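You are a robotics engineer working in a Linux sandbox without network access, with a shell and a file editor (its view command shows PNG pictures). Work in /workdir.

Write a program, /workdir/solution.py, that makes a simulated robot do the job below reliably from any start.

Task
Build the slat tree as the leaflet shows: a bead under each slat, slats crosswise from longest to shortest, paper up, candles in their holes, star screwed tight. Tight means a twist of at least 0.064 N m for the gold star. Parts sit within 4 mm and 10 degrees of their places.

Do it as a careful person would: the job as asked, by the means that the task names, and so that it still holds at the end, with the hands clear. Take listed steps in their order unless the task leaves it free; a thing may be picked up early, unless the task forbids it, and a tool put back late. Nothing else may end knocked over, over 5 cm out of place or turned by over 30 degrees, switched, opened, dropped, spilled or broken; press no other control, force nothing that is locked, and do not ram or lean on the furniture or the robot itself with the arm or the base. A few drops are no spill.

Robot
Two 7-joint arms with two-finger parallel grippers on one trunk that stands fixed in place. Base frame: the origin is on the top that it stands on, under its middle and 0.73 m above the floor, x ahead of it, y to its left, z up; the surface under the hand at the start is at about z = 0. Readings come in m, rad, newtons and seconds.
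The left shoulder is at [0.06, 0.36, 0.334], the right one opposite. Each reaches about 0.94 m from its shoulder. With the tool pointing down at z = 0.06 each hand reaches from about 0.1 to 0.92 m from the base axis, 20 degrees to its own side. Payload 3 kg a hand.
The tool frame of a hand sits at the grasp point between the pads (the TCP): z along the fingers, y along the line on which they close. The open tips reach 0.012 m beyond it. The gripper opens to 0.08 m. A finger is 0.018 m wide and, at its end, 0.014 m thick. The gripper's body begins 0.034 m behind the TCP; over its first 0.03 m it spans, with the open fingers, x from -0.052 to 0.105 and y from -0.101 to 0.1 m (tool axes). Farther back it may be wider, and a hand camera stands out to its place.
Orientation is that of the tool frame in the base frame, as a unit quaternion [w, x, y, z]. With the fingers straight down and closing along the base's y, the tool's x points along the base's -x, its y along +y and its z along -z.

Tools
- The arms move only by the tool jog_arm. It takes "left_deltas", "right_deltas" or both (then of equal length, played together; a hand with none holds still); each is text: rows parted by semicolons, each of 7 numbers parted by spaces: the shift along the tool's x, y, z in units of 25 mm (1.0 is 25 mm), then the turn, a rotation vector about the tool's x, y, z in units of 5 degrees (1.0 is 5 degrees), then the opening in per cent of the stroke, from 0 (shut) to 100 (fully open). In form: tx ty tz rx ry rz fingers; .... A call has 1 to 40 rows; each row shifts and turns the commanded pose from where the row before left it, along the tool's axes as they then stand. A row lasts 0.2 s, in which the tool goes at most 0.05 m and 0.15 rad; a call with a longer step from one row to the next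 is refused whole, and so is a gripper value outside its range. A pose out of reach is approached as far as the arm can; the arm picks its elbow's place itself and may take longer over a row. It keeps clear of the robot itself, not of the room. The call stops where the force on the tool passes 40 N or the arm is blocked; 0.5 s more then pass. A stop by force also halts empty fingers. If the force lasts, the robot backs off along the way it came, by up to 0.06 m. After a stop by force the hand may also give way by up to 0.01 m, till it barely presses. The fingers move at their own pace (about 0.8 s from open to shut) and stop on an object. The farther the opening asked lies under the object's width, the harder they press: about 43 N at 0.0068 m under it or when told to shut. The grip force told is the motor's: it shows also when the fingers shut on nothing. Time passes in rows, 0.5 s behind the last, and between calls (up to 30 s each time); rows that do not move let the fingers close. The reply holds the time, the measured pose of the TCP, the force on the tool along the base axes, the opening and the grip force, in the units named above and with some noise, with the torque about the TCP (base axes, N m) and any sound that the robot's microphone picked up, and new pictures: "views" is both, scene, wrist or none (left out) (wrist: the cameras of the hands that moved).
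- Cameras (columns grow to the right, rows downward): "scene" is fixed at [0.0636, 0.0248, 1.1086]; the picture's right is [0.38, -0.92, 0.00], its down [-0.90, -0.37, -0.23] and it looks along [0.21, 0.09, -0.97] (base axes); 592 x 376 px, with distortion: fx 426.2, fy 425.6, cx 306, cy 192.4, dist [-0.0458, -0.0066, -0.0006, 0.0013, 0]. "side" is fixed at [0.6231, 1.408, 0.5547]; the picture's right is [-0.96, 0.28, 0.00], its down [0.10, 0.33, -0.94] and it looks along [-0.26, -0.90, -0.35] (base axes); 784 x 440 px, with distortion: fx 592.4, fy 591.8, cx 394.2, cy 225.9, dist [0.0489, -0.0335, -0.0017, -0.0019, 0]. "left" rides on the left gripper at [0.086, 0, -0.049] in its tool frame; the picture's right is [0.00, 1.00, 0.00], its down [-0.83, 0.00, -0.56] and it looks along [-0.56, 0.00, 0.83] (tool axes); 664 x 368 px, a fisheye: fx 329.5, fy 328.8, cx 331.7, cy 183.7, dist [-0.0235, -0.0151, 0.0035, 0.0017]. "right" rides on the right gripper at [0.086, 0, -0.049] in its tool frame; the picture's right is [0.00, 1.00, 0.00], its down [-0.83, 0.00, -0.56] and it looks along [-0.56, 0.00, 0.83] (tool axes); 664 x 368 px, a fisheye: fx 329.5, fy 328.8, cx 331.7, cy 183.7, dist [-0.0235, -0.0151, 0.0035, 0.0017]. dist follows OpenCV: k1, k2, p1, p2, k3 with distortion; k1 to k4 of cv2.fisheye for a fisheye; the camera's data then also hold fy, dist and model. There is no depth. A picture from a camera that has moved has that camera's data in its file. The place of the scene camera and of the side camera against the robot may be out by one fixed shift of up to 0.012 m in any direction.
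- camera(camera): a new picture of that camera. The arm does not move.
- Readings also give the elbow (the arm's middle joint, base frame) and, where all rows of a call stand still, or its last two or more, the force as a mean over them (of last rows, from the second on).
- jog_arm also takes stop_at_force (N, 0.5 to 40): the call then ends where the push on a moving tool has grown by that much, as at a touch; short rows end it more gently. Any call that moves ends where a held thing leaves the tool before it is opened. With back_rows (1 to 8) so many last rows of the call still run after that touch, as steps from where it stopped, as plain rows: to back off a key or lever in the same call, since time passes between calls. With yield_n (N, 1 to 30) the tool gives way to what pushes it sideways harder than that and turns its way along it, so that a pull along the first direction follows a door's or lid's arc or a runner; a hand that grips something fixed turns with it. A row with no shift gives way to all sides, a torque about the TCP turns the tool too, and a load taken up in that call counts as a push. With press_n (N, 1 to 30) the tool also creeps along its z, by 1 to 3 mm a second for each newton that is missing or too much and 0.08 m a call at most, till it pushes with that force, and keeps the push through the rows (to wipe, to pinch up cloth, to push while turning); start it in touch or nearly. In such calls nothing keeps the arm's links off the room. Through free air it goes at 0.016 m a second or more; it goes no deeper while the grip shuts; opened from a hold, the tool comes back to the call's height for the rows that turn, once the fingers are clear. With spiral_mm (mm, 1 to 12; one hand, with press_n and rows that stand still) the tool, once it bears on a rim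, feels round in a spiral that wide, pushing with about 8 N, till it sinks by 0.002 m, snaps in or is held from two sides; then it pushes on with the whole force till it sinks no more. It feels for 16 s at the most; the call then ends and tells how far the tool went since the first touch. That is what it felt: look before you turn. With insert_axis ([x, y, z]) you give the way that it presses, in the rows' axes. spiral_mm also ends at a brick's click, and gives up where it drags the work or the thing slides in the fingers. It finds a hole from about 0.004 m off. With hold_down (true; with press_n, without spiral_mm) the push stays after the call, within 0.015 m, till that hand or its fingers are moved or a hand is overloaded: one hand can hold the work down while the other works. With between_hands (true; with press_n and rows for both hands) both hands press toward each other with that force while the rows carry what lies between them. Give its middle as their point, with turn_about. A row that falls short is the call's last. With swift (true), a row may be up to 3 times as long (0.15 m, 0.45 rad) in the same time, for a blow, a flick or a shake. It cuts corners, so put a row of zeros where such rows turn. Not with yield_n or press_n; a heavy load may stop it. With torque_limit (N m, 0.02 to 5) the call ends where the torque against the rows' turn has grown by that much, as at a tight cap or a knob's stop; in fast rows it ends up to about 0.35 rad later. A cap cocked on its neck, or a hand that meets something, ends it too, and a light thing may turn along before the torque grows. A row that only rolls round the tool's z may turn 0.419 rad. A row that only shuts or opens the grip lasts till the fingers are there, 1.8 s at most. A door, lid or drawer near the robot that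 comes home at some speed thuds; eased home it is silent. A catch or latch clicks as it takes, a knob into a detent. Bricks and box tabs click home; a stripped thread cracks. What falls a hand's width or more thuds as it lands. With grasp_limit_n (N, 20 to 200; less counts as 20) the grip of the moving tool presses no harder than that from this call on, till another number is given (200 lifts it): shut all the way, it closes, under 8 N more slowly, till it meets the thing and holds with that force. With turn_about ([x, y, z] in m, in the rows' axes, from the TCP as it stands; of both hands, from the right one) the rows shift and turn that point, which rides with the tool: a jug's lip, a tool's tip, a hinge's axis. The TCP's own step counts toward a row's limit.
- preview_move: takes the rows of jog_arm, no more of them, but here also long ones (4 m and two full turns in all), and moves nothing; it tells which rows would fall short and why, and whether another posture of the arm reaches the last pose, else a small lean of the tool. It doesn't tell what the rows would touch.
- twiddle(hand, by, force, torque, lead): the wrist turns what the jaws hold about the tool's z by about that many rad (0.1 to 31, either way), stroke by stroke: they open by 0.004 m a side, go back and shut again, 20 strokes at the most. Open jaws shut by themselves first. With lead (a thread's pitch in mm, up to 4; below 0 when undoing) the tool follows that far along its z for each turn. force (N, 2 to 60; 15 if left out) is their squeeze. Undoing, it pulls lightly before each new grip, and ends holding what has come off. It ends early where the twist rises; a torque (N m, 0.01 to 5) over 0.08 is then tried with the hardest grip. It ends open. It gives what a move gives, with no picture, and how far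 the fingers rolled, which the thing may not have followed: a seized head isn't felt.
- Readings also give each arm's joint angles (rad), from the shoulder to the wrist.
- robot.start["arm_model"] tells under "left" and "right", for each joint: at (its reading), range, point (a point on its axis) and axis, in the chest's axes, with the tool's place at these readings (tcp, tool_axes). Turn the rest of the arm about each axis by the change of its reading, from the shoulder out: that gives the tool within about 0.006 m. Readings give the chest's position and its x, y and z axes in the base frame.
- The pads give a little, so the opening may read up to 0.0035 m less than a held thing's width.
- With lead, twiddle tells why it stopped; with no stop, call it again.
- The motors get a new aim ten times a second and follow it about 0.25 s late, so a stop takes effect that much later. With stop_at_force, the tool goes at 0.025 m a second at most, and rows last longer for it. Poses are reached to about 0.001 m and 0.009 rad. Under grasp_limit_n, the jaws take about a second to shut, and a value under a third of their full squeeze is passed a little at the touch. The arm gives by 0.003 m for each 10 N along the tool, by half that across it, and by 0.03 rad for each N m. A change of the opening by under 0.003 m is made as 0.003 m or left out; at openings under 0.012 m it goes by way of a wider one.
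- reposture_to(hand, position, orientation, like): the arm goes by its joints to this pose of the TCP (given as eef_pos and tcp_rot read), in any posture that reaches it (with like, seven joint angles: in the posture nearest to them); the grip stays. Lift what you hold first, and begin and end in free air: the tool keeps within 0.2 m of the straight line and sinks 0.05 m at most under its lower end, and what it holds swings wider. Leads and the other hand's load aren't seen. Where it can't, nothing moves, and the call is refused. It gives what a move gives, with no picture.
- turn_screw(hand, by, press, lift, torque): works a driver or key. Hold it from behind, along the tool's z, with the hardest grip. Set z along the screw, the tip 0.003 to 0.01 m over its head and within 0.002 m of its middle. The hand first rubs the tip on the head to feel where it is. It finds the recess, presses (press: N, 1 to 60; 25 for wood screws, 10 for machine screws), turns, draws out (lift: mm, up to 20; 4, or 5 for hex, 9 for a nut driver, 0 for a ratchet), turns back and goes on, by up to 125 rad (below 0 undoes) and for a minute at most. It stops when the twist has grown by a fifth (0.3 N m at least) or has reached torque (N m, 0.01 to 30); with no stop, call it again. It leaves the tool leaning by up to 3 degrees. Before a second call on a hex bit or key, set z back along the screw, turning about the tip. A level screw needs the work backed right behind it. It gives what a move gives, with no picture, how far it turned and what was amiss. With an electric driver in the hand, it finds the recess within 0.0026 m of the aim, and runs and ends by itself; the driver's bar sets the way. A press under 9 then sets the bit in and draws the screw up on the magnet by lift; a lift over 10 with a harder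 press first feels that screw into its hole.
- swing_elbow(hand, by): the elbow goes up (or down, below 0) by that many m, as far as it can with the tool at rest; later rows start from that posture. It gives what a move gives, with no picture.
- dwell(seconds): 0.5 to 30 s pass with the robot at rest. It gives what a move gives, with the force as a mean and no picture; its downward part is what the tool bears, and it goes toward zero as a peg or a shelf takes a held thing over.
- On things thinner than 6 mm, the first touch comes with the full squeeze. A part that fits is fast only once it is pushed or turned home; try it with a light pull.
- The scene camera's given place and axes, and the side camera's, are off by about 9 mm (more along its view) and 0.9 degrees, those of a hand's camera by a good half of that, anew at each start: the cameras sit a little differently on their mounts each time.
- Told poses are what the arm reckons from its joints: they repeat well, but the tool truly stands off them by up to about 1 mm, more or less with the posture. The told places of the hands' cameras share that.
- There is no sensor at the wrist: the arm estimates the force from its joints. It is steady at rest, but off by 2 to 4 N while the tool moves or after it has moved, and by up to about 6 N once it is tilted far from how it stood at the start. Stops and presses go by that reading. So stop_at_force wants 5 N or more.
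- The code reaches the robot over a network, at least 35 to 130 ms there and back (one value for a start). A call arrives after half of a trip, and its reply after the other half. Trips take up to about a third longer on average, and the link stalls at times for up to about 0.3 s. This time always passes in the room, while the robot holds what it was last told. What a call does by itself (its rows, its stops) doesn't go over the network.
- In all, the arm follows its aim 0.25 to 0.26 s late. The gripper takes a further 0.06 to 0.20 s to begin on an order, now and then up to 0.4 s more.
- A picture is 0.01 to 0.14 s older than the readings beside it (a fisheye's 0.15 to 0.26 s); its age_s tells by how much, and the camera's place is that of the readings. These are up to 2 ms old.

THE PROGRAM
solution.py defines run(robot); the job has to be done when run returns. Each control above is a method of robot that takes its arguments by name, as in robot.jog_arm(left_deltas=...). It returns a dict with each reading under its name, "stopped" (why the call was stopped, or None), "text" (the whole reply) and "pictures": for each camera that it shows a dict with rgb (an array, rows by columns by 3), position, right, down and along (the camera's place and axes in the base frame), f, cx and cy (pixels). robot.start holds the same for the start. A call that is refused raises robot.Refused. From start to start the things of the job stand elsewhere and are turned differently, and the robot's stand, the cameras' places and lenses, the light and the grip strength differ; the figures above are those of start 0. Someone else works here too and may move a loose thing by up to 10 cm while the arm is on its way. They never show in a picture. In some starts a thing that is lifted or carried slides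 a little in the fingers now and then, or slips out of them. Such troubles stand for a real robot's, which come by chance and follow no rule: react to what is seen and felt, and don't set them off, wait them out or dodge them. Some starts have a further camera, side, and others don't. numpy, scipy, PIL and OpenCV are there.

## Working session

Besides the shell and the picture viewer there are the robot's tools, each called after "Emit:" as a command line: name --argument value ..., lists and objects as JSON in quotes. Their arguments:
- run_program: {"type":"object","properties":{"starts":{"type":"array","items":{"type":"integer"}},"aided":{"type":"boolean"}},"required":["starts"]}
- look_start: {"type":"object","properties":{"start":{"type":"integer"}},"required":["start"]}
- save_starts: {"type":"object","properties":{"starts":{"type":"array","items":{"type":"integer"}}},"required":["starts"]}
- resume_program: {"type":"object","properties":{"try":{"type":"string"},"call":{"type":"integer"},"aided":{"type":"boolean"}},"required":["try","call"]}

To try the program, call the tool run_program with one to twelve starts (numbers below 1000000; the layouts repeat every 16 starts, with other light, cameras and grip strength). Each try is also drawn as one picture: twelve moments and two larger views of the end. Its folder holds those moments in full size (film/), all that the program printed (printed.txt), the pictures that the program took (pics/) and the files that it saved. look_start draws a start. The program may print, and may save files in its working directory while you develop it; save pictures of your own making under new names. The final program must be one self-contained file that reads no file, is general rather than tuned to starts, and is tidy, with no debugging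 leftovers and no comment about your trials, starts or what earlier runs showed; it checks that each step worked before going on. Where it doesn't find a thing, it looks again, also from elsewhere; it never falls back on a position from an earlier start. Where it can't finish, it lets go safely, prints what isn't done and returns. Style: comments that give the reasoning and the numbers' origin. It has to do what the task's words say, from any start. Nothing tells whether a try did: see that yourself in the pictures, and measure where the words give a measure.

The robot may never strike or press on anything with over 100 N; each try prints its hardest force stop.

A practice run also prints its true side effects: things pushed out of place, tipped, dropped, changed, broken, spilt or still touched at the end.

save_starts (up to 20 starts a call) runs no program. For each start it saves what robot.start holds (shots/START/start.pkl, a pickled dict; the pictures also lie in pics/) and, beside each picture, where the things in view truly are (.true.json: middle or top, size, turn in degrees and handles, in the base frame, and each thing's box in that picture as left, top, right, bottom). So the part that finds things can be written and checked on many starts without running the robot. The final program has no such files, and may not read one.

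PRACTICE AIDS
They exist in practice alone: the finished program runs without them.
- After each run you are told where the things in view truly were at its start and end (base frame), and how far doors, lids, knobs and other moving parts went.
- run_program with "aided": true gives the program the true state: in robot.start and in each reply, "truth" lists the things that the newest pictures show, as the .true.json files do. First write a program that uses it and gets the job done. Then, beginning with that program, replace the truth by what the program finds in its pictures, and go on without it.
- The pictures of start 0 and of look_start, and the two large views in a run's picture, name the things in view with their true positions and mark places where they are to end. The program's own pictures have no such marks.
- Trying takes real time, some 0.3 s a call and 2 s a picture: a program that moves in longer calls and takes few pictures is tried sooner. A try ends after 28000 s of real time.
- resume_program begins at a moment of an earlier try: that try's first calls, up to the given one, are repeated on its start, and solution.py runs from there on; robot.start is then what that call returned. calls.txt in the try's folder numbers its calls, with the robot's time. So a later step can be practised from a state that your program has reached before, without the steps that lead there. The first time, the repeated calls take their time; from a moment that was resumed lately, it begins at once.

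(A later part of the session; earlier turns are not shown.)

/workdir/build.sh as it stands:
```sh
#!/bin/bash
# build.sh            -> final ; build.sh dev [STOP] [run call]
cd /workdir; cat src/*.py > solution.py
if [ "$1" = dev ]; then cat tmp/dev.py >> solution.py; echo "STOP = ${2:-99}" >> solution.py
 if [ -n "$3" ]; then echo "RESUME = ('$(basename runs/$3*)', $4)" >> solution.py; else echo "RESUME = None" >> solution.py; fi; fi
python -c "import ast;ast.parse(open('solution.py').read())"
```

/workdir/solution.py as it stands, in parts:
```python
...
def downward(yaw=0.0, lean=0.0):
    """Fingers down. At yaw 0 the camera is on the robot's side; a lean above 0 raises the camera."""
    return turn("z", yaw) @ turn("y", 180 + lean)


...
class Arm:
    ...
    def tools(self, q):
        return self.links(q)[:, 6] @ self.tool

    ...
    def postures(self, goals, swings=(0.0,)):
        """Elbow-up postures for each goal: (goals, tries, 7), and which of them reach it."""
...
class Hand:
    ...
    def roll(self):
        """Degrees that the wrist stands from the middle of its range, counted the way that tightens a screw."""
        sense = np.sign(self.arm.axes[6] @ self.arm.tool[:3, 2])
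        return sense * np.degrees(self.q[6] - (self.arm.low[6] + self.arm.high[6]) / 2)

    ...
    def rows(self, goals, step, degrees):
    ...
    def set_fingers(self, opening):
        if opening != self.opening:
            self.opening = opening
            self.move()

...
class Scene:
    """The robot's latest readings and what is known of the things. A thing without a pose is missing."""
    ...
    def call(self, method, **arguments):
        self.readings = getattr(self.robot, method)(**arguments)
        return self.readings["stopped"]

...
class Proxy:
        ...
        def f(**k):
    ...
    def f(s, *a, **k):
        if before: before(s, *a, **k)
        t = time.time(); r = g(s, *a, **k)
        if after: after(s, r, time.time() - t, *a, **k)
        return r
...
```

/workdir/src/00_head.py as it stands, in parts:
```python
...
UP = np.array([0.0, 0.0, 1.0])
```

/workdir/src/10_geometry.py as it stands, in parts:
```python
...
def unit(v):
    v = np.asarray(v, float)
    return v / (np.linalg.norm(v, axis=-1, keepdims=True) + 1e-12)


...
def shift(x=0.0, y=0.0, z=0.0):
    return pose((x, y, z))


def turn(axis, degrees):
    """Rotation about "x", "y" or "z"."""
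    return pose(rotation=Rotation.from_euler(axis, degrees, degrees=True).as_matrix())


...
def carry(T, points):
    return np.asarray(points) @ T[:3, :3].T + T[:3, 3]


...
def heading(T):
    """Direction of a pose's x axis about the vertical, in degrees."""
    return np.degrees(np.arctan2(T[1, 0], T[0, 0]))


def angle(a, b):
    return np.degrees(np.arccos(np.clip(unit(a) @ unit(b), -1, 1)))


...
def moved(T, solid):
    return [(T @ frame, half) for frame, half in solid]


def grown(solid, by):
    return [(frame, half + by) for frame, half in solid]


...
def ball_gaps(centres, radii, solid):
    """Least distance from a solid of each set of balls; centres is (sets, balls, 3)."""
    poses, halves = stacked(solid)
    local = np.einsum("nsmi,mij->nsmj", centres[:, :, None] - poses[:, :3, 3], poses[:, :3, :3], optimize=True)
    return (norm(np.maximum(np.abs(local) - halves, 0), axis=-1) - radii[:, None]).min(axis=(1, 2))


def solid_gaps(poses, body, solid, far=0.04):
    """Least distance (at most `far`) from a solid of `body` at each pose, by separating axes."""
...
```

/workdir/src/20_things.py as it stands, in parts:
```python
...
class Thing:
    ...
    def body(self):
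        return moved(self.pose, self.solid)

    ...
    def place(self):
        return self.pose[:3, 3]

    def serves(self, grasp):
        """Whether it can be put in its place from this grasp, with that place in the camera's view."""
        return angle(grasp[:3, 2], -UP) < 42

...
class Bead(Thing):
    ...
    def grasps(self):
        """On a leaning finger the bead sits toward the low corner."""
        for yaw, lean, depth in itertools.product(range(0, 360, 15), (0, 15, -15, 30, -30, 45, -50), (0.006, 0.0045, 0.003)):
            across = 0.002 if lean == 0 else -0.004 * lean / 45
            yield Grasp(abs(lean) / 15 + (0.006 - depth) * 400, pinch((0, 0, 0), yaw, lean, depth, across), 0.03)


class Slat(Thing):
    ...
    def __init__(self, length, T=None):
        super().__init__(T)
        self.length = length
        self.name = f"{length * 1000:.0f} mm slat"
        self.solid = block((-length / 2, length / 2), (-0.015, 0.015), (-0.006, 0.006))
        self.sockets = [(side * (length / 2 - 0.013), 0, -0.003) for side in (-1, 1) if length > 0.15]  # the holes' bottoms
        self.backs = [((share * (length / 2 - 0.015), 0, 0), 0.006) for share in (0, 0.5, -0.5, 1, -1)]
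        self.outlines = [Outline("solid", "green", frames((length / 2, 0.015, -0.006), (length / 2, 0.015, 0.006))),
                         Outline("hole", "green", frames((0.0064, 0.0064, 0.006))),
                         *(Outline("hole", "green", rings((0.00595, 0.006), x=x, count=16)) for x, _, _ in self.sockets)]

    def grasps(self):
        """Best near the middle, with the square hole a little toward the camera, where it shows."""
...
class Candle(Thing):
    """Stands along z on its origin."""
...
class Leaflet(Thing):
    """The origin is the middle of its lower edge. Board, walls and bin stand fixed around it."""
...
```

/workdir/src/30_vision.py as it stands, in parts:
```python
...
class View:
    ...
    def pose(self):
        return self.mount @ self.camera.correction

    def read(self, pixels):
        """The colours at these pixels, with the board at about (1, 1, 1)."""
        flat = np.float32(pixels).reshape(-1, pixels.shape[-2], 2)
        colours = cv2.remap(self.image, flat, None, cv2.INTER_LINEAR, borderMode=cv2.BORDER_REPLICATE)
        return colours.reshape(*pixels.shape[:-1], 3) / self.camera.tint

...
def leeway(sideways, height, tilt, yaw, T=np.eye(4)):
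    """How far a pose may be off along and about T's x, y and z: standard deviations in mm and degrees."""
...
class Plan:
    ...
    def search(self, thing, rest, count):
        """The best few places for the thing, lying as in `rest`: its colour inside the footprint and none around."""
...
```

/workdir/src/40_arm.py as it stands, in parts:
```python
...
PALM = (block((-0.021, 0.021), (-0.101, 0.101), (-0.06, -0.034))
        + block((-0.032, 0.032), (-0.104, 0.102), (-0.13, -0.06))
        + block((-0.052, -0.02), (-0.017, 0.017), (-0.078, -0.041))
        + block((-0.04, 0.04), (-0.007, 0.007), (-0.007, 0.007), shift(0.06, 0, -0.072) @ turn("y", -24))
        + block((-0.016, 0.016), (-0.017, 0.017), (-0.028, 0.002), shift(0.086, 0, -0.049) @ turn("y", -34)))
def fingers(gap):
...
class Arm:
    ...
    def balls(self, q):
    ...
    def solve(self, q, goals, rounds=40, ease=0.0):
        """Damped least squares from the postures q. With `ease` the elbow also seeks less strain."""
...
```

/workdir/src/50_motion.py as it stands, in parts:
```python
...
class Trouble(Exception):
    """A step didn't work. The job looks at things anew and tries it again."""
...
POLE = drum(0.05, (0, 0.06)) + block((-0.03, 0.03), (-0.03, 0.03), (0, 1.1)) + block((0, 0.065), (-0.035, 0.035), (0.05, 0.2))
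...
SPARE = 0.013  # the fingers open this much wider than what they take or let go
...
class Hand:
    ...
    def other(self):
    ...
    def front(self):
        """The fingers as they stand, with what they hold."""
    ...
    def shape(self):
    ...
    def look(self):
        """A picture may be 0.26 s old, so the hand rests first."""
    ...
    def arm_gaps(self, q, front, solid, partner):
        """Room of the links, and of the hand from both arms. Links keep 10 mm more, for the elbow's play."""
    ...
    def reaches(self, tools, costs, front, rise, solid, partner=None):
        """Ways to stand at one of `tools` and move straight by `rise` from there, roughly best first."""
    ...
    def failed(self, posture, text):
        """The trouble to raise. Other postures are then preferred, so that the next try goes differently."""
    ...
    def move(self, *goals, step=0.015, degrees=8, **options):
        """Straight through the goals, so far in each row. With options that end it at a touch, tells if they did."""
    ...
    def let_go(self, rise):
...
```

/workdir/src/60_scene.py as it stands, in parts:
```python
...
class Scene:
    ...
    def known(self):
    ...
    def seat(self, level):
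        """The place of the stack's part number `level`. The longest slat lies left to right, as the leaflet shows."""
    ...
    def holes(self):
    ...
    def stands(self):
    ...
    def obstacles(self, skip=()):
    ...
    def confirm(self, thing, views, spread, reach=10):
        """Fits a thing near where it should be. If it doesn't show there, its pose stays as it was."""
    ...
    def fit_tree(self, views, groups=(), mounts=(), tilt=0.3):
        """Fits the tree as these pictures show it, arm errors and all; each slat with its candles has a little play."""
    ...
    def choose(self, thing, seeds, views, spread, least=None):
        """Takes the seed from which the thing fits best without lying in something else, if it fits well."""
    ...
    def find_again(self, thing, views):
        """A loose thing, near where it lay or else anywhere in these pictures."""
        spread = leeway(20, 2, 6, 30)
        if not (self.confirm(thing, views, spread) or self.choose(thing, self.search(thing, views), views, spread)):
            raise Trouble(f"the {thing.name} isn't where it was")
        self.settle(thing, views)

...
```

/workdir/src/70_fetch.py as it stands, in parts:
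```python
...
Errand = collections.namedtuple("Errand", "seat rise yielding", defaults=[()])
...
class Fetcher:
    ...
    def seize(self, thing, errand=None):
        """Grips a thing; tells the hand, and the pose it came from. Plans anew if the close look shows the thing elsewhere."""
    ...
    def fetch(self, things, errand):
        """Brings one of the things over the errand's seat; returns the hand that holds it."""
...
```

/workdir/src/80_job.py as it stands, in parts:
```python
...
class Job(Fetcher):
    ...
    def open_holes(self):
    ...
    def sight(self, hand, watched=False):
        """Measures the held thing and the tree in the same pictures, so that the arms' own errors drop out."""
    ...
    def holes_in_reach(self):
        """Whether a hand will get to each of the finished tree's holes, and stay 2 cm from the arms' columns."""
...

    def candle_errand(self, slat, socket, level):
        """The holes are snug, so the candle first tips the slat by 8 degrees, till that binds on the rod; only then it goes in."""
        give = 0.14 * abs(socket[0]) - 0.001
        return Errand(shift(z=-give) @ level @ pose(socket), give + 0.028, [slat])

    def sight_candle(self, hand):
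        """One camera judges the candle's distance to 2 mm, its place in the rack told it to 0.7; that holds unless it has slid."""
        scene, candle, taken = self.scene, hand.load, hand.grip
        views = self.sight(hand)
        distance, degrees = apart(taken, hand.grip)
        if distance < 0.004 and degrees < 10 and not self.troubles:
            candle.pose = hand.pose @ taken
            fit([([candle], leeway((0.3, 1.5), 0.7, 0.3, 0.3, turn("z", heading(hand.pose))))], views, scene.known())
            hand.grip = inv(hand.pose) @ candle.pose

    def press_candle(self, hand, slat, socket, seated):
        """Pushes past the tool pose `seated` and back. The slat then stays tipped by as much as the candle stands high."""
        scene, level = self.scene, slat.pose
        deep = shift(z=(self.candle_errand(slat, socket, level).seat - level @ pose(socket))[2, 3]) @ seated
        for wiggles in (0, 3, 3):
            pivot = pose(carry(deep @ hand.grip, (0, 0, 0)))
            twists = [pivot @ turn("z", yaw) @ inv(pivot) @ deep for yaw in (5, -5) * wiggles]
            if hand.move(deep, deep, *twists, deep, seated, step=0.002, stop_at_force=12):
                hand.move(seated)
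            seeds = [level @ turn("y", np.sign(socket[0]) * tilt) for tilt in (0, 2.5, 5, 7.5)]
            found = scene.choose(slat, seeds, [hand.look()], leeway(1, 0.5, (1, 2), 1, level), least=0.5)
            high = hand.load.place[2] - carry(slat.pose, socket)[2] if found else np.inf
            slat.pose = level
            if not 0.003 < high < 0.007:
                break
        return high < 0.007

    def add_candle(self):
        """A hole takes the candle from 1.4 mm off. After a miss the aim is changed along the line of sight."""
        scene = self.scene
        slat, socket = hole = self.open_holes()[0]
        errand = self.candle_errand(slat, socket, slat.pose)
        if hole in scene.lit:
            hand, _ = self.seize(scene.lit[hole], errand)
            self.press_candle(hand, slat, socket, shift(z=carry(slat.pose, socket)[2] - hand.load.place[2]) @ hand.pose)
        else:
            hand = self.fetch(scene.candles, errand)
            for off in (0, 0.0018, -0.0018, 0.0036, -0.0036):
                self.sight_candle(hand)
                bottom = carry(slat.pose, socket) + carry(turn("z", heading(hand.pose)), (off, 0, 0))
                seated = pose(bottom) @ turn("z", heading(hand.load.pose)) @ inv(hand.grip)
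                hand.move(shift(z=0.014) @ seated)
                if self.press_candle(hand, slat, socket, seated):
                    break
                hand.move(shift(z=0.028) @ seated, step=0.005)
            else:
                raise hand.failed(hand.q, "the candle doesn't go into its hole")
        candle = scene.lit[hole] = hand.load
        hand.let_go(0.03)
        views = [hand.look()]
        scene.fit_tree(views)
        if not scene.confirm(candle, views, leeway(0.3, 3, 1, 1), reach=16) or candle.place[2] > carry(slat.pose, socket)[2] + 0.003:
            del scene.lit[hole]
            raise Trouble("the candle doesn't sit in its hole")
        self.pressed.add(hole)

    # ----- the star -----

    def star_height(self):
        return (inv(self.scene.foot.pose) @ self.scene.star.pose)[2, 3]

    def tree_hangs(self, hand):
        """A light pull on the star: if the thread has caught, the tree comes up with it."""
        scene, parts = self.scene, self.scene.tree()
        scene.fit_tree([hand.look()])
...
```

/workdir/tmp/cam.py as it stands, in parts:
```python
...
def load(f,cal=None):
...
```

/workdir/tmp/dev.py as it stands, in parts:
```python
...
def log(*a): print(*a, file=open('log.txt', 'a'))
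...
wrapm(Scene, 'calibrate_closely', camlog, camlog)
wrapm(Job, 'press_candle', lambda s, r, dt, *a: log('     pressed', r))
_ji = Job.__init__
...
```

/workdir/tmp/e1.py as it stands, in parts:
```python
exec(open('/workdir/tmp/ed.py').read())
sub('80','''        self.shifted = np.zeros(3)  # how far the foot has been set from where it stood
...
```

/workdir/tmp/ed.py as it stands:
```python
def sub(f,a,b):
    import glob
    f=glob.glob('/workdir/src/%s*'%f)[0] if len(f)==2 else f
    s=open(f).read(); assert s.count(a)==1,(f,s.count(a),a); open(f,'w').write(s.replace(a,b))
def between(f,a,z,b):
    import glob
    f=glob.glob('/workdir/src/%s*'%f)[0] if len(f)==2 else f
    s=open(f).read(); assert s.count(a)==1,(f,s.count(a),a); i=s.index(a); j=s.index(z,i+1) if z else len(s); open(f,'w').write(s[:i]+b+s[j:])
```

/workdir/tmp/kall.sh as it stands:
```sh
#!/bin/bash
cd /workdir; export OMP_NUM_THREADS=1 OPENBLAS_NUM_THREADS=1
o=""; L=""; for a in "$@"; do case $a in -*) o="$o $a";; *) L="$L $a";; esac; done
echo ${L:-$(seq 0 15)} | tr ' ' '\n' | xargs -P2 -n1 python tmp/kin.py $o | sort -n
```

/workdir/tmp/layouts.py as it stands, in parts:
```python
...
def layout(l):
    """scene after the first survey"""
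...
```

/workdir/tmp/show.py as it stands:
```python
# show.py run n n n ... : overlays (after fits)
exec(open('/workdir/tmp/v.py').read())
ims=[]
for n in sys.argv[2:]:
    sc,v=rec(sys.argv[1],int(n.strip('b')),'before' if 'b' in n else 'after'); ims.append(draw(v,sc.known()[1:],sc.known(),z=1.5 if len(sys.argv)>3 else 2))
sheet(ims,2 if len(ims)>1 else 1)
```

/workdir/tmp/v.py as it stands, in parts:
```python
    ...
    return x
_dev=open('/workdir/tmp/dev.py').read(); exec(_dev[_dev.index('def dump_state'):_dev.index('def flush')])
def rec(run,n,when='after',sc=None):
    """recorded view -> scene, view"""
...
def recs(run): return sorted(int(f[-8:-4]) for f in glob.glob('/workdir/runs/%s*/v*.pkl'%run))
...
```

```bash
cd /workdir && cat > tmp/e.py <<'EOF'
exec(open('/workdir/tmp/ed.py').read())
sub('60','''        spread = leeway(20, 2, 6, 30)
        if not (self.confirm(thing, views, spread) or self.choose(thing, self.search(thing, views), views, spread)):
''','''        if not self.choose(thing, itertools.chain([thing.pose], self.search(thing, views)), views, leeway(20, 2, 6, 30)):
''')
sub('20','''        self.backs = [((share''','''        # The holes are snug: a candle first tips the slat by 8 degrees, till that binds on the rod, and only then goes in.
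        self.give = np.radians(8) * (length / 2 - 0.013) - 0.001
        self.backs = [((share''')
between('80','    def candle_errand(self','    def sight_candle','''    def candle_errand(self, slat, socket, level):
        return Errand(shift(z=-slat.give) @ level @ pose(socket), slat.give + 0.028, [slat])

''')
between('80','    def press_candle(self','    # ----- the star','''    def press_candle(self, hand, slat, socket, seated):
        """Pushes past the tool pose `seated`, and comes back to it. Tells how high the candle stands, by the slat's tilt.

        At 9 mm it has missed the hole. If it is only part way in, twisting helps it down.
        """
        scene, level, deep = self.scene, slat.pose, shift(z=-slat.give) @ seated
        pivot = pose(carry(deep @ hand.grip, (0, 0, 0)))
        for yaws in ((), (5, -5) * 3, (5, -5) * 3):
            twists = [pivot @ turn("z", yaw) @ inv(pivot) @ deep for yaw in yaws]
            if hand.move(deep, deep, *twists, deep, seated, step=0.002, stop_at_force=12):
                hand.move(seated)
            seeds = [level @ turn("y", np.sign(socket[0]) * tilt) for tilt in (0, 2.5, 5, 7.5)]
            found = scene.choose(slat, seeds, [hand.look()], leeway(1, 0.5, (1, 2), 1, level), least=0.5)
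            high = hand.load.place[2] - carry(slat.pose, socket)[2] if found else 0.009
            slat.pose = level
            if not 0.0025 < high < 0.007:
                break
        return high

    def insert_candle(self, hand, slat, socket):
        """A hole takes the candle from 1.4 mm off. After a miss the aim is changed along the line of sight."""
        for off in (0, 0.0018, -0.0018, 0.0036, -0.0036):
            self.sight_candle(hand)
            bottom = carry(slat.pose, socket) + carry(turn("z", heading(hand.pose)), (off, 0, 0))
            seated = pose(bottom) @ turn("z", heading(hand.load.pose)) @ inv(hand.grip)
            hand.move(shift(z=0.014) @ seated)
            high = self.press_candle(hand, slat, socket, seated)
            if high < 0.007:
                return high
            hand.move(shift(z=0.028) @ seated, step=0.005)
        raise hand.failed(hand.q, "the candle doesn't go into its hole")

    def add_candle(self):
        scene = self.scene
        slat, socket = hole = self.open_holes()[0]
        errand = self.candle_errand(slat, socket, slat.pose)
        self.pressed.discard(hole)
        if hole in scene.lit:
            hand, _ = self.seize(scene.lit[hole], errand)
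            high = self.press_candle(hand, slat, socket, shift(z=carry(slat.pose, socket)[2] - hand.load.place[2]) @ hand.pose)
        else:
            hand = self.fetch(scene.candles, errand)
            high = self.insert_candle(hand, slat, socket)
        candle = scene.lit[hole] = hand.load
        hand.let_go(0.03)
        views = [hand.look()]
        scene.fit_tree(views)
        candle.pose = shift(z=high) @ candle.pose
        seen = scene.confirm(candle, views, leeway(0.3, 3, 1, 1))
        if candle.place[2] < carry(slat.pose, socket)[2] + 0.0028:
            self.pressed.add(hole)
        if not seen or hole not in self.pressed:
            raise Trouble("the candle doesn't sit in its hole")

''')
sub('/workdir/tmp/dev.py',"log('     pressed', r))","log('     pressed %.1f' % (r * 1000)))")
EOF
python tmp/e.py && ./build.sh dev && tmp/kall.sh 0 8
```

```text
0 t=611 cpu=190 == laid bead [ 79.82 -300.06 7.52]|== hand_over star
8 t=479 cpu=100 == laid bead [-219.85 -270.13 7.51]|== drag 80 mm slat|== laid candle [-305.8 -296.13 3.96]|== laid candle [-305.8 -296.13 3.96]|== laid candle [-305.8 -296.13 3.96]|TROUBLE at 12 2 the candle can't be brought to its place
```

```bash
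cd /workdir && cat > tmp/q.py <<'EOF'
exec(open('/workdir/tmp/layouts.py').read())
for l in range(16):
    sc=layout(l); job=Job(sc); home=sc.foot.pose; t=time.time()
    ok=job.holes_in_reach(); print(l,sc.foot.place*1000,'%.0f'%heading(home),ok,'%.1f'%(time.time()-t))
    if not ok:
        for length in (.02,.03,.04,.05,.06):
            r=''
            for yaw in (0,-30,30,-60,60,-90,90):
                sc.foot.pose=pose(carry(turn('z',yaw),(length,0,0)))@home
                r+=' %d:%s%s'%(yaw,'free' if solid_gaps(sc.foot.pose[None],sc.foot.solid,sc.obstacles([sc.foot]))[0]>.004 else '-','OK' if job.holes_in_reach() else '-')
            print('   ',length,r)
EOF
python tmp/q.py
```

```text
0 [359.27 229.62   8.63] -0 True 0.8
1 [359.11 280.37   8.9 ] 1 True 0.8
2 [359.82 179.46   8.62] 1 True 1.0
3 [359.28 -20.22   8.24] -0 True 0.6
4 [359.36 230.61   8.65] 0 True 0.9
5 [357.33 179.98   8.85] 1 True 0.9
6 [308.58 230.5    8.77] 1 False 0.8
    0.02  0:freeOK -30:freeOK 30:freeOK -60:freeOK 60:free- -90:freeOK 90:free-
    0.03  0:free- -30:free- 30:free- -60:freeOK 60:free- -90:freeOK 90:free-
    0.04  0:free- -30:free- 30:free- -60:freeOK 60:free- -90:freeOK 90:free-
    0.05  0:free- -30:free- 30:free- -60:freeOK 60:free- -90:freeOK 90:free-
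    0.06  0:free- -30:free- 30:free- -60:free- 60:free- -90:freeOK 90:free-
7 [359.32 278.64   8.74] 0 True 0.8
8 [308.1  279.81   8.95] 0 False 0.7
    0.02  0:free- -30:free- 30:free- -60:free- 60:free- -90:free- 90:free-
    0.03  0:free- -30:free- 30:free- -60:free- 60:free- -90:free- 90:free-
    0.04  0:free- -30:free- 30:free- -60:free- 60:free- -90:free- 90:free-
    0.05  0:free- -30:free- 30:free- -60:freeOK 60:free- -90:free- 90:free-
    0.06  0:free- -30:free- 30:free- -60:free- 60:free- -90:-- 90:free-
9 [359.06 280.25  10.05] -0 True 0.9
10 [308.87 230.84   8.84] 1 False 0.9
    0.02  0:freeOK -30:freeOK 30:freeOK -60:freeOK 60:free- -90:freeOK 90:free-
    0.03  0:free- -30:free- 30:free- -60:-OK 60:free- -90:-OK 90:free-
    0.04  0:free- -30:free- 30:free- -60:-OK 60:free- -90:-OK 90:free-
    0.05  0:free- -30:-- 30:free- -60:-OK 60:free- -90:-OK 90:free-
    0.06  0:free- -30:-- 30:free- -60:-- 60:free- -90:-OK 90:free-
11 [358.52 280.9    9.09] 0 True 0.8
12 [358.77 179.39   8.81] 0 True 0.9
13 [358.07 181.21   9.23] 2 True 0.9
14 [358.49 130.61   8.65] 0 True 0.8
15 [357.48 129.39   8.83] 0 True 0.8
```

```bash
cd /workdir && cat > tmp/q.py <<'EOF'
exec(open('/workdir/tmp/layouts.py').read())
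def costs(job):
    scene, candle, built = job.scene, Candle(), job.scene.built()
    G=[g for g in candle.grasps() if candle.serves(g.tool)]; grasps = np.array([g.tool for g in G])
    solid = scene.obstacles([*scene.beads, *scene.slats, scene.star]) + grown(scene.stands(), 0.016); out=[]
    for slat, socket in scene.holes():
        index = scene.slats.index(slat)
        errand, others = job.candle_errand(slat, socket, scene.seat(2 * index + 1)), built[:index] + built[index + 1:]
        r=[next(hand.reaches(errand.seat @ grasps, [g.cost for g in G], fingers(0.011 + SPARE), errand.rise * UP,solid + others), None) for hand in scene.hands]
        out.append(min([x.cost for x in r if x],default=99))
    return ' '.join('%2.0f'%c for c in out)
for l in (0,1,3,6,8,14):
    sc=layout(l); job=Job(sc); home=sc.foot.pose
    for s in ((0,0),(.02,0),(.01,-.02),(.015,-.035)) if l in (6,8) else ((0,0),):
        r=[]
        for t in (0,25,-25,45,-45):
            sc.foot.pose=shift(*s)@home@turn('z',t); r.append('%d: '%t+costs(job))
        print(l,s,' | '.join(r))
EOF
python tmp/q.py
```

```text
0 (0, 0) 0:  2  4  2  3  3  2 | 25:  2 99  2  2  5  2 | -25:  2  3  2 99  3  2 | 45:  2 99  2  2 99  2 | -45:  2  2  2 99  2  2
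1 (0, 0) 0:  2  4  2  5  4  2 | 25:  2 99  2  2 99  2 | -25:  2  3  2 99  3  2 | 45:  2 99  2  2 99  2 | -45:  2  2  2 99  2  2
3 (0, 0) 0:  3  3  2  3  3  3 | 25:  3  3  3  3  3  2 | -25:  3  3  2  3  3  3 | 45:  3  4  3  5  3  2 | -45:  6  3  2  4  2  3
6 (0, 0) 0:  2  5  2 99  4  2 | 25:  2 99  2  3  6  2 | -25:  2  3  2 99  3  2 | 45:  2 99  3  2 99  2 | -45:  2  3  2 99  2  2
6 (0.02, 0) 0:  2  5  4  5  3  2 | 25:  2 99  3  2  6  2 | -25:  2  3  3 99  3  2 | 45:  2 99  3  2 99  2 | -45:  2  3  2 99  2  2
6 (0.01, -0.02) 0:  2  4  4  5  3  2 | 25:  2 99  2  3  5  2 | -25:  2  3  2 99  2  2 | 45:  2 99  3  2  9  2 | -45:  3  3  2 99  2  2
6 (0.015, -0.035) 0:  3  3  4  5  3  2 | 25:  2  6  2  2  4  2 | -25:  2  3  2 99  2  2 | 45:  2 99  3  2 99  2 | -45:  3  3  2 99  2  2
8 (0, 0) 0:  2  7  2 99  7  2 | 25:  2 99  2 99 99  2 | -25:  2  3  2 99  3  2 | 45:  2 99  3  2 99  2 | -45:  2  3  2 99  3  2
8 (0.02, 0) 0:  2  6  4 99  6  2 | 25:  2 99  3 99 99  2 | -25:  2  3  2 99  3  2 | 45:  2 99  3  2 99  2 | -45:  2  3  2 99  3  2
8 (0.01, -0.02) 0:  2  7  3 99  5  2 | 25:  2 99  2 99  8  2 | -25:  2  3  2 99  3  2 | 45:  2 99  3  2 99  2 | -45:  2  3  2 99  3  2
8 (0.015, -0.035) 0:  2  5  4 99  5  2 | 25:  2 99  2  3  7  2 | -25:  2  3  2 99  3  2 | 45:  2 99  3  2 99  2 | -45:  2  3  2 99  3  2
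14 (0, 0) 0:  3  3  2  3  3  2 | 25:  2  4  2  2  5  2 | -25:  2  3  2  5  2  2 | 45:  2  5  3  2  5  2 | -45:  3  3  2  6  2  2
```

```bash
cd /workdir && sed -n 978,990p runs/032_start24/log.txt | cut -c1-170; echo; sed -n 1036,1068p runs/032_start29/log.txt | cut -c1-170; echo; sed -n 1,12p runs/032_start24/log.txt | cut -c1-220; echo;  sed -n 218,242p runs/032_start19/log.txt | cut -c1-190
```

```text
   #664 jog_ r t=1068 [355.2 -47.   44.8] F [ 2.  -0.2  1.2] Tz 0.00 gap 9.8  
   #665 jog_ r t=1069 [356.6 -48.  105.5] F [1.2 1.1 1.2] Tz 0.01 gap 9.8  
       off [ 0.3 -0.1  0.7] 0.3 roll -124
   #666 repo r t=1072 [400.6 -15.5 419.6] F [1.1 1.2 0.2] Tz -0.04 gap 9.8  
   #667 repo r t=1076 [337.2 338.8 202. ] F [2.3 0.2 0. ] Tz -0.09 gap 9.8  
   #668 repo r t=1077 [337.3 338.2 181.8] F [2.8 0.6 0. ] Tz -0.05 gap 9.8  
   #670 camera right
     fit candle True 0.88/0.69 [337.9 335.2 145.3] h149.5 ERR [  1.7 -34.5  75.8] tilt 2/3
     tree 1 0.85/0.29 [335.4 267.3   9.9] h-0.6 tilt 0.06 held-rod(tool) [ 66.    1.7 -16.7] grip [ 6.1  0.7 36.2]
   #671 jog_ r t=1079 [335.7 339.6 175.6] F [ 2.   2.1 -0.2] Tz -0.03 gap 9.8  
  TROUBLE the right hand fell short: out of reach
   #672 repo r t=1084 [323.5  46.8 419.9] F [ 2.   1.2 -0.4] Tz 0.08 gap 9.8  
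   #673 repo r t=1087 [ 520.9 -209.8  419.2] F [ 0.6 -0.2 -0.7] Tz -0.06 gap 9.8  

       off [0.8 0.  0.7] 0.2 roll -156
   #670 camera right
     fit candle True 0.70/0.58 0.60/0.62 0.62/0.32 0.49/0.88 0.39/0.25 0.70/0.58 0.41/0.42 0.48/0.74..15 [363.5 272.   82.5] h-28.6 ERR [-2.  -7.3 20. ] tilt 1/11
     tree 1 0.75/0.23 [359.9 179.    9.3] h-1.5 tilt 0.01 held-rod(tool) [ 76.3  31.1 -43.2] grip [-3.3 -0.3 42.9]
   #671 reposture_to REFUSED it found no way there; nothing moved
   #672 reposture_to REFUSED it found no way there; nothing moved
   #673 reposture_to REFUSED it found no way there; nothing moved
   #674 reposture_to REFUSED it found no way there; nothing moved
   #675 reposture_to REFUSED it found no way there; nothing moved
   #676 reposture_to REFUSED it found no way there; nothing moved
   #677 jog_ r t=1251 [351.5 295.5 108.5] F [ 0.7 -0.5  1.2] Tz -0.01 gap 10.1 stop_=6  
       off [-2.  -8.9  7.4] 1.5 roll -156
   #679 camera right
   #680 jog_ r t=1254 [352.2 295.7 120. ] F [ 3.2 -0.5 -0.1] Tz -0.16 gap 10.1  
       off [ 0.7  0.2 -0.5] 0.2 roll -156
   #681 jog_ r t=1254 [352.2 295.8 119.9] F [ 3.2 -0.4  0.2] Tz -0.17 gap 10.1  
  TROUBLE the right hand fell short: out of reach
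   #682 reposture_to REFUSED it found no way there; nothing moved
   #683 reposture_to REFUSED it found no way there; nothing moved
   #684 reposture_to REFUSED it found no way there; nothing moved
   #685 reposture_to REFUSED it found no way there; nothing moved
   #686 reposture_to REFUSED it found no way there; nothing moved
   #687 reposture_to REFUSED it found no way there; nothing moved
   #688 repo l t=1257 [-239.4  739.8  419.8] F [-0.6  0.1  0.8] Tz -0.15 gap 43.1  
   #689 reposture_to REFUSED it found no way there; nothing moved
   #690 reposture_to REFUSED it found no way there; nothing moved
   #691 reposture_to REFUSED it found no way there; nothing moved
   #692 reposture_to REFUSED it found no way there; nothing moved
   #693 reposture_to REFUSED it found no way there; nothing moved
   #694 reposture_to REFUSED it found no way there; nothing moved
  TROUBLE no free way for the right arm
   #695 reposture_to REFUSED it found no way there; nothing moved
   #696 reposture_to REFUSED it found no way there; nothing moved

   #1 jog_ l t=2 [419.4 429.1 419.9] F [ 2.1 -0.3  1.4] Tz -0.08 gap 80.1  
       off [-0.6  0.1 -0.1] 0.2 roll -35
   #2 jog_ r t=3 [420.1 -72.  420.1] F [ 0.5  0.8 -0.6] Tz -0.05 gap 80.1  
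       off [ 0.1 -0.1  0.1] 0.3 roll 81
   #3 jog_ l t=4 [329.8 299.6 420.4] F [ 0.2 -1.1  1.7] Tz -0.18 gap 80.1  
       off [-0.2 -0.4  0.4] 0.3 roll -48
   #5 camera left
   #6 jog_ r t=8 [ 353.6 -242.8  418.4] F [ 0.5 -0.7 -0.3] Tz 0.06 gap 80.1 STOP stopped in row 7 (right hand): the arm was blocked; the commanded pose is now the measured one 
  TROUBLE the right hand fell short: stopped in row 7 (right hand): the arm was blocked; the commanded pose is now the measured one
   #7 jog_ l t=10 [420.5 299.5 419.8] F [1.4 0.5 1.5] Tz -0.07 gap 80.1  
       off [ 0.5 -0.5 -0.2] 0.3 roll -48
   #8 jog_ r t=11 [ 420.4 -242.8  419.7] F [0.2 0.  0.6] Tz 0.11 gap 80.1  

     way 110 mm slat 0.8s None
     way 110 mm slat 0.8s None
     way 110 mm slat 0.8s None
     way 110 mm slat 0.8s None
     way 110 mm slat 0.9s None
     way 110 mm slat 0.9s None
     way 110 mm slat 1.0s None
     way 110 mm slat 1.0s None
     way 110 mm slat 0.9s None
     way 110 mm slat 0.9s None
     way 110 mm slat 0.8s None
     way 110 mm slat 0.8s None
     way 110 mm slat 0.8s None
     way 110 mm slat 0.9s None
     way 110 mm slat 0.7s right cost 17.9 grasp 3.2 lean 0 yaw 91
   #115 repo r t=317 [ 452.3 -127.4   83.2] F [-2.1  1.3 -1. ] Tz -0.02 gap 0.0  
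   #117 camera right
     fit 110 mm slat True 0.98/1.00 [ 450.9 -126.8   15.7] h90.3 ERR [-1.1 -0.8  0.7] tilt 1/0 yaw -0.7
   #118 jog_ r t=322 [ 450.6 -127.4   33.1] F [-1.7  1.  -1.1] Tz 0.03 gap 0.0 stop_=6 STOP stopped in row 4 (right hand): the force on the tool changed by as much as was asked; the commande
       off [-0.8 -0.2  4.1] 0.4 roll 92
   #119 jog_ r t=324 [442.8 -87.   33. ] F [-2.4  1.8 -1.4] Tz -0.06 gap 0.0 STOP stopped in row 8 (right hand): the force on the tool passed its limit at 40 N (the readings are from after t
  TROUBLE the right hand fell short: stopped in row 8 (right hand): the force on the tool passed its limit at 40 N (the readings are from after the stop); the commanded pose is now the measu
   #120 repo r t=326 [ 400.3 -330.2  540.4] F [-1.1  1.  -0.6] Tz -0.04 gap 0.0  
   #121 repo l t=334 [133.  695.3 400.4] F [-0.5  0.1 -0.4] Tz -0.01 gap 35.0  
   #122 repo l t=338 [263.2 233.  363.6] F [-0.6 -2.  -2.7] Tz -0.03 gap 35.0  
```

```bash
cd /workdir && cat > tmp/q.py <<'EOF'
exec(open('/workdir/tmp/v.py').read())
def gaps(sc,h):
    q=h.q[None]; arm=h.arm; o=h.other.arm; B=arm.balls(q)
    print(h.name,h.q,'lim',np.min([h.q-arm.low,arm.high-h.q],axis=0),'lean %.0f yaw %.0f'%(angle(-h.pose[:3,2],UP),heading(h.pose@turn('z',180))))
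    for n,s in (('pole',POLE),('otherstand',o.stand),('own',arm.stand),('room',moved(sc.leaflet.pose,Leaflet.room))):
        g=[ball_gaps(B[:,i:i+1],arm.radii[i:i+1],s)[0] if arm.link[i]>0 else 1 for i in range(B.shape[1])]
        print('  ',n,'link %.0f ball %d'%(1000*min(g),np.argmin(g)),'hand %.0f'%(1000*solid_gaps(h.pose[None],PALM+h.front(),s,far=.2)[0]))
    OB=o.balls(h.other.q[None])[0]; d=norm(B[0][:,None]-OB,axis=-1)-arm.radii[:,None]-o.radii; print('   arms %.0f'%(1000*d.min()),np.unravel_index(d.argmin(),d.shape))
for run,n in (('032_start24',670),('032_start29',670),('032_start29',679)):
    sc,v=rec(run,n); print(run,n,sc.hands[1].pose[:3,3]); gaps(sc,sc.hands[1])
print(sc.hands[1].arm.low,sc.hands[1].arm.high)
EOF
python tmp/q.py; grep -n "" runs/032_start24/calls.txt | sed -n 1,8p | cut -c1-260; python tmp/show.py 032_start19 117; ls runs/032_start19/film
```

```text
032_start24 670 [0.34 0.34 0.18]
right [ 1.09  1.15  0.36  0.63 -0.39  1.64 -3.4 ] lim [1.78 0.58 2.51 0.53 2.47 1.49 0.25] lean 14 yaw -91
   pole link 45 ball 12 hand 200
   otherstand link 190 ball 23 hand 76
   own link 165 ball 6 hand 200
   room link 180 ball 6 hand 200
   arms 47 (np.int64(19), np.int64(2))
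032_start29 670 [0.35 0.3  0.12]
right [ 1.    1.25  0.66  0.75 -0.97  1.76 -3.52] lim [1.86 0.48 2.2  0.64 1.89 1.36 0.13] lean 33 yaw -77
   pole link 58 ball 12 hand 200
   otherstand link 113 ball 19 hand 62
   own link 156 ball 6 hand 200
   room link 260 ball 6 hand 200
   arms 15 (np.int64(19), np.int64(2))
032_start29 679 [0.35 0.3  0.11]
right [ 1.01  1.26  0.65  0.74 -0.97  1.75 -3.51] lim [1.86 0.47 2.21 0.64 1.89 1.37 0.14] lean 33 yaw -77
   pole link 58 ball 12 hand 200
   otherstand link 106 ball 19 hand 58
   own link 155 ball 6 hand 200
   room link 260 ball 6 hand 200
   arms 16 (np.int64(19), np.int64(2))
[-2.86 -1.73 -2.86  0.1  -2.86 -0.58 -3.65] [2.86 1.73 2.86 3.04 2.86 3.12 2.08]
1:1 1.6 s jog_arm
2:2 3.1 s jog_arm
3:3 4.5 s jog_arm
4:4 5.6 s dwell
5:5 5.7 s camera
6:6 8.4 s jog_arm
7:7 9.5 s jog_arm
8:8 10.7 s jog_arm
00_0s.png
01_43s.png
02_124s.png
03_193s.png
04_317s.png
05_464s.png
06_586s.png
07_832s.png
08_1138s.png
09_1419s.png
10_1659s.png
11_1924s.png
```

View /workdir/tmp/a.png

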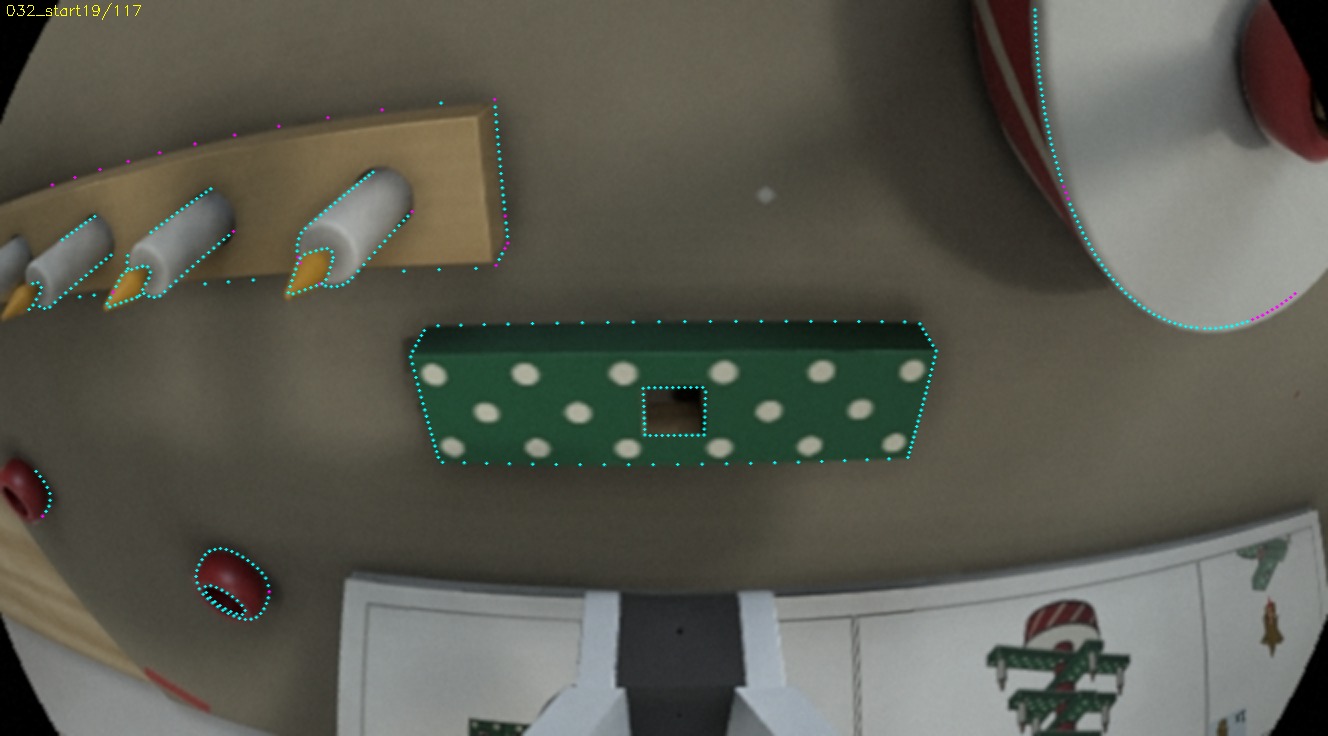

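```bash
cd /workdir && cat > tmp/q.py <<'EOF'
exec(open('/workdir/tmp/v.py').read())
sc,v=rec('032_start19',117); h=sc.hands[1]; print(len(sc.stack),h.pose,h.q,sc.leaflet.place,sc.foot.place,sc.rack.place)
d=unit([-7.8,40.4,0]); T0=pose((.4506,-.1274,.031),h.pose[:3,:3]); q=h.q[None]
for s in np.arange(0,.11,.02):
    T=pose(s*d)@T0; q,ok=h.arm.solve(q,T[None]); 
    print('%.2f'%s,[(t.name,round(1000*solid_gaps(T[None],PALM+fingers(0),t.body())[0])) for t in sc.known() if solid_gaps(T[None],PALM+fingers(0),t.body())[0]<.02], 'arm %.0f'%(1000*h.arm_gaps(q,fingers(0),sc.obstacles(),h.other.q)[0]))
n=[x for x in recs('032_start19') if x>119][:8]; 
for k in n:
    _,w=rec('032_start19',k); print(k,[(t['name'][:9],t['centre'],t.get('yaw')) for t in w.truth if 'slat' in t['name'] and abs(t['size'][0]-.11)<.005 or 'slat' in t['name'] and t['size'][0]>.22])
EOF
python tmp/q.py; grep -i -A6 "side effect" runs/032_start19/*.txt | head
```

```text
1 [[-1.   -0.    0.    0.45]
 [ 0.    1.    0.   -0.13]
 [-0.    0.   -1.    0.08]
 [ 0.    0.    0.    1.  ]] [ 0.11  0.27  0.38  2.54 -0.27  0.37  0.73] [ 0.53 -0.02  0.01] [ 0.36 -0.02  0.01] [ 0.4  -0.29  0.01]
0.00 [('110 mm slat', -2)] arm 57
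0.02 [('110 mm slat', -2), ('candle', 18)] arm 42
0.04 [('110 mm slat', -2), ('candle', 18)] arm 27
0.06 [('foot', 13), ('110 mm slat', -2), ('bead', 17), ('candle', 15)] arm 13
0.08 [('foot', 6), ('110 mm slat', 9), ('bead', 11)] arm -1
0.10 [('foot', -9), ('bead', 12)] arm -14
125 [('longest t', [0.374, 0.25, 0.015], -90.0), ('short tre', [0.45, -0.101, 0.015], -89.0)]
128 [('longest t', [0.374, 0.25, 0.015], -90.0), ('short tre', [0.45, -0.101, 0.015], -89.0)]
131 [('longest t', [0.374, 0.25, 0.015], -90.0), ('short tre', [0.45, -0.101, 0.015], -89.0)]
134 [('longest t', [0.374, 0.25, 0.015], -90.0), ('short tre', [0.45, -0.101, 0.015], -89.0)]
140 [('longest t', [0.374, 0.25, 0.015], -90.0), ('short tre', [0.45, -0.101, 0.015], -89.0)]
143 [('longest t', [0.374, 0.25, 0.015], -90.0), ('short tre', [0.45, -0.101, 0.015], -89.0)]
146 [('longest t', [0.374, 0.25, 0.015], -90.0), ('short tre', [0.45, -0.101, 0.015], -89.0)]
149 [('longest t', [0.374, 0.25, 0.015], -90.0), ('short tre', [0.45, -0.101, 0.015], -89.0)]
```

View /workdir/runs/032_start19/film/04_317s.png

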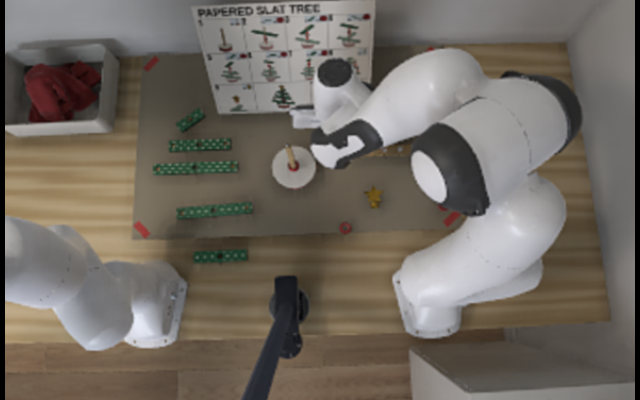

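```bash
cd /workdir && cat > tmp/x2.py <<'EOF'
def rgaps(sc,h,tag):
    q=h.q[None]; arm=h.arm; o=h.other.arm; B=arm.balls(q); out=[]
    for n,s in (('pole',POLE),('ostand',o.stand),('own',arm.stand)):
        g=[ball_gaps(B[:,i:i+1],arm.radii[i:i+1],s)[0] if arm.link[i]>(3 if n=='own' else 0) else 1 for i in range(B.shape[1])]
        out.append('%s %.0f(b%d) hand %.0f'%(n,1000*min(g),np.argmin(g),1000*solid_gaps(h.pose[None],PALM+h.front(),s,far=.2)[0]))
    OB=o.balls(h.other.q[None])[0]; d=norm(B[0][:,None]-OB,axis=-1)-arm.radii[:,None]-o.radii
    hb=ball_gaps(carry(inv(h.pose),OB)[None],o.radii,PALM+h.front())[0]
    log('G',tag,h.pose[:3,3]*1000,(h.q*100).round(),*out,'arms %.0f'%(1000*d.min()),tuple(map(int,np.unravel_index(d.argmin(),d.shape))),'hand-arm %.0f'%(1000*hb))
def rep(sc,h,q):
    q=np.array(q); T=h.arm.tools(q[None])[0]
    try: sc.call('reposture_to',hand=h.name,position=T[:3,3].tolist(),like=q.tolist(),orientation=np.roll(Rotation.from_matrix(T[:3,:3]).as_quat(),1).tolist()); return True
    except sc.robot.Refused as e: log('R',str(e)[:100]); return False
def exper(sc):
    L,R=sc.hands
    for h in sc.hands: h.move(shift(z=.42-h.pose[2,3])@h.pose,step=.04)
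    rep(sc,L,L.rest); R.set_fingers(.01)
    for q0 in ([1.09,1.15,.36,.63,-.39,1.64,-3.4],[1.,1.25,.66,.75,-.97,1.76,-3.52]):
        q0=np.array(q0); T=R.arm.tools(q0[None])[0]; hi=R.arm.solve(q0[None],(shift(.03,-.06,.16)@T)[None])[0][0]
        rep(sc,R,hi); rgaps(sc,R,'high'); mid=R.arm.solve(q0[None],(shift(0,0,.04)@T)[None])[0][0]; rep(sc,R,mid); rgaps(sc,R,'mid')
        r=sc.robot.preview_move(right_deltas=R.rows([shift(z=-.08)@R.pose],.005,8)); log('P',r['text'][:600])
        for d in ((0,0,-.08),(0,0,.1),(-.1,0,0),(0,0,.1),(0.03,-.1,0)):
            s=sc.call('jog_arm',right_deltas=R.rows([shift(*d)@R.pose],.01,8),views='none'); rgaps(sc,R,'%s %s'%(d,s)); log('T',sc.readings['text'][:250].replace('\n',' '))
        rep(sc,R,hi)
    for x,y,lean,yaw in ((.3,.2,0,0),(.33,.3,22,90),(.3,.25,-22,-60),(.3,.1,0,90)):
        T=shift(x,y,.36)@downward(yaw,lean); q=R.arm.postures(T[None])[0][0,0]
        if not rep(sc,R,q): continue
        d=unit((L.arm.shoulder-T[:3,3])*[1,1,0])*.2
        r=sc.robot.preview_move(right_deltas=R.rows([shift(*d)@R.pose],.01,8)); log('P',r['text'][:400])
        s=sc.call('jog_arm',right_deltas=R.rows([shift(*d)@R.pose],.01,8),views='none'); rgaps(sc,R,'toward %s'%s)
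        log('back by reposture',rep(sc,R,q)); sc.call('jog_arm',right_deltas=R.rows([T],.02,8),views='none')
    raise SystemExit
Scene.survey=exper
EOF
./build.sh dev && cat tmp/x2.py >> solution.py
```

```text
(no output)
```

Emit:
run_program --starts '[0]'

```text
start 0: the program ran to its end; ended at 15 s after 7 calls; force stops 0; side effects: none; picture: runs/034_start0/film.png
truly, at the start (base frame, m): red spacer bead middle [0.317, 0.059, 0.017], turned -56.0 degrees; longest tree slat middle [0.374, 0.5, 0.015], turned -90.0 degrees; red spacer bead middle [0.173, 0.044, 0.012], turned 54.0 degrees; extra long tree slat middle [0.173, 0.491, 0.013], turned 82.0 degrees; red spacer bead middle [0.389, 0.136, 0.017], turned 84.0 degrees; long tree slat middle [0.439, 0.49, 0.015], turned -90.0 degrees; red spacer bead middle [0.175, 0.149, 0.013], turned -88.0 degrees; medium tree slat middle [0.322, 0.551, 0.015], turned -97.0 degrees; red spacer bead middle [0.25, -0.069, 0.017], turned -70.0 degrees; short tree slat middle [0.265, -0.199, 0.015], turned 127.0 degrees; red spacer bead middle [0.48, 0.111, 0.017], turned -25.0 degrees; shortest tree slat middle [0.53, 0.531, 0.015], turned 132.0 degrees; wooden peg candle middle [0.404, 0.07, 0.034], turned -90.0 degrees; wooden peg candle middle [0.404, 0.028, 0.034], turned -90.0 degrees; wooden peg candle middle [0.404, -0.014, 0.034], turned -90.0 degrees; wooden peg candle middle [0.404, -0.056, 0.034], turned -90.0 degrees
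truly, at the end (base frame, m): red spacer bead middle [0.317, 0.059, 0.017], turned -56.0 degrees; longest tree slat middle [0.374, 0.5, 0.015], turned -90.0 degrees; red spacer bead middle [0.173, 0.044, 0.012], turned 54.0 degrees; extra long tree slat middle [0.173, 0.491, 0.013], turned 82.0 degrees; red spacer bead middle [0.389, 0.136, 0.017], turned 84.0 degrees; long tree slat middle [0.439, 0.49, 0.015], turned -90.0 degrees; red spacer bead middle [0.175, 0.149, 0.013], turned -88.0 degrees; medium tree slat middle [0.322, 0.551, 0.015], turned -97.0 degrees; red spacer bead middle [0.25, -0.069, 0.017], turned -70.0 degrees; short tree slat middle [0.265, -0.199, 0.015], turned 127.0 degrees; red spacer bead middle [0.48, 0.111, 0.017], turned -25.0 degrees; shortest tree slat middle [0.53, 0.531, 0.015], turned 132.0 degrees; wooden peg candle middle [0.404, 0.07, 0.034], turned -90.0 degrees; wooden peg candle middle [0.404, 0.028, 0.034], turned -90.0 degrees; wooden peg candle middle [0.404, -0.014, 0.034], turned -90.0 degrees; wooden peg candle middle [0.404, -0.056, 0.034], turned -90.0 degrees
CRASH obot))
         ~~~~^^^^^^^^^^^^^^
  File "solution.py", line 1892, in run
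    scene.survey()
    ~~~~~~~~~~~~^^
  File "solution.py", line 2031, in exper
    r=sc.robot.preview_move(right_deltas=R.rows([shift(z=-.08)@R.pose],.005,8)); log('P',r['text'][:600])
  File "solution.py", line 1940, in f
    log('   #%d %s %s t=%.0f' % (D['n'], m[:4], h[0], r['clock']), np.array(r[h + '_eef_pos']) * 1000, 'F', np.array(r[h + '_force']), 'Tz %.2f' % r[h + '_wrist_torque'][2], 'gap %.1f' % (r[h + '_finger_gap'] * 1000),
                                                      ~^^^^^^^^^
KeyError: 'clock'
```

Emit:
save_starts --starts '[24]'

```text
shots/24: start.pkl, pics/000_scene.true.json, pics/000_right.true.json, pics/000_left.true.json, pics/000_side.true.json
```

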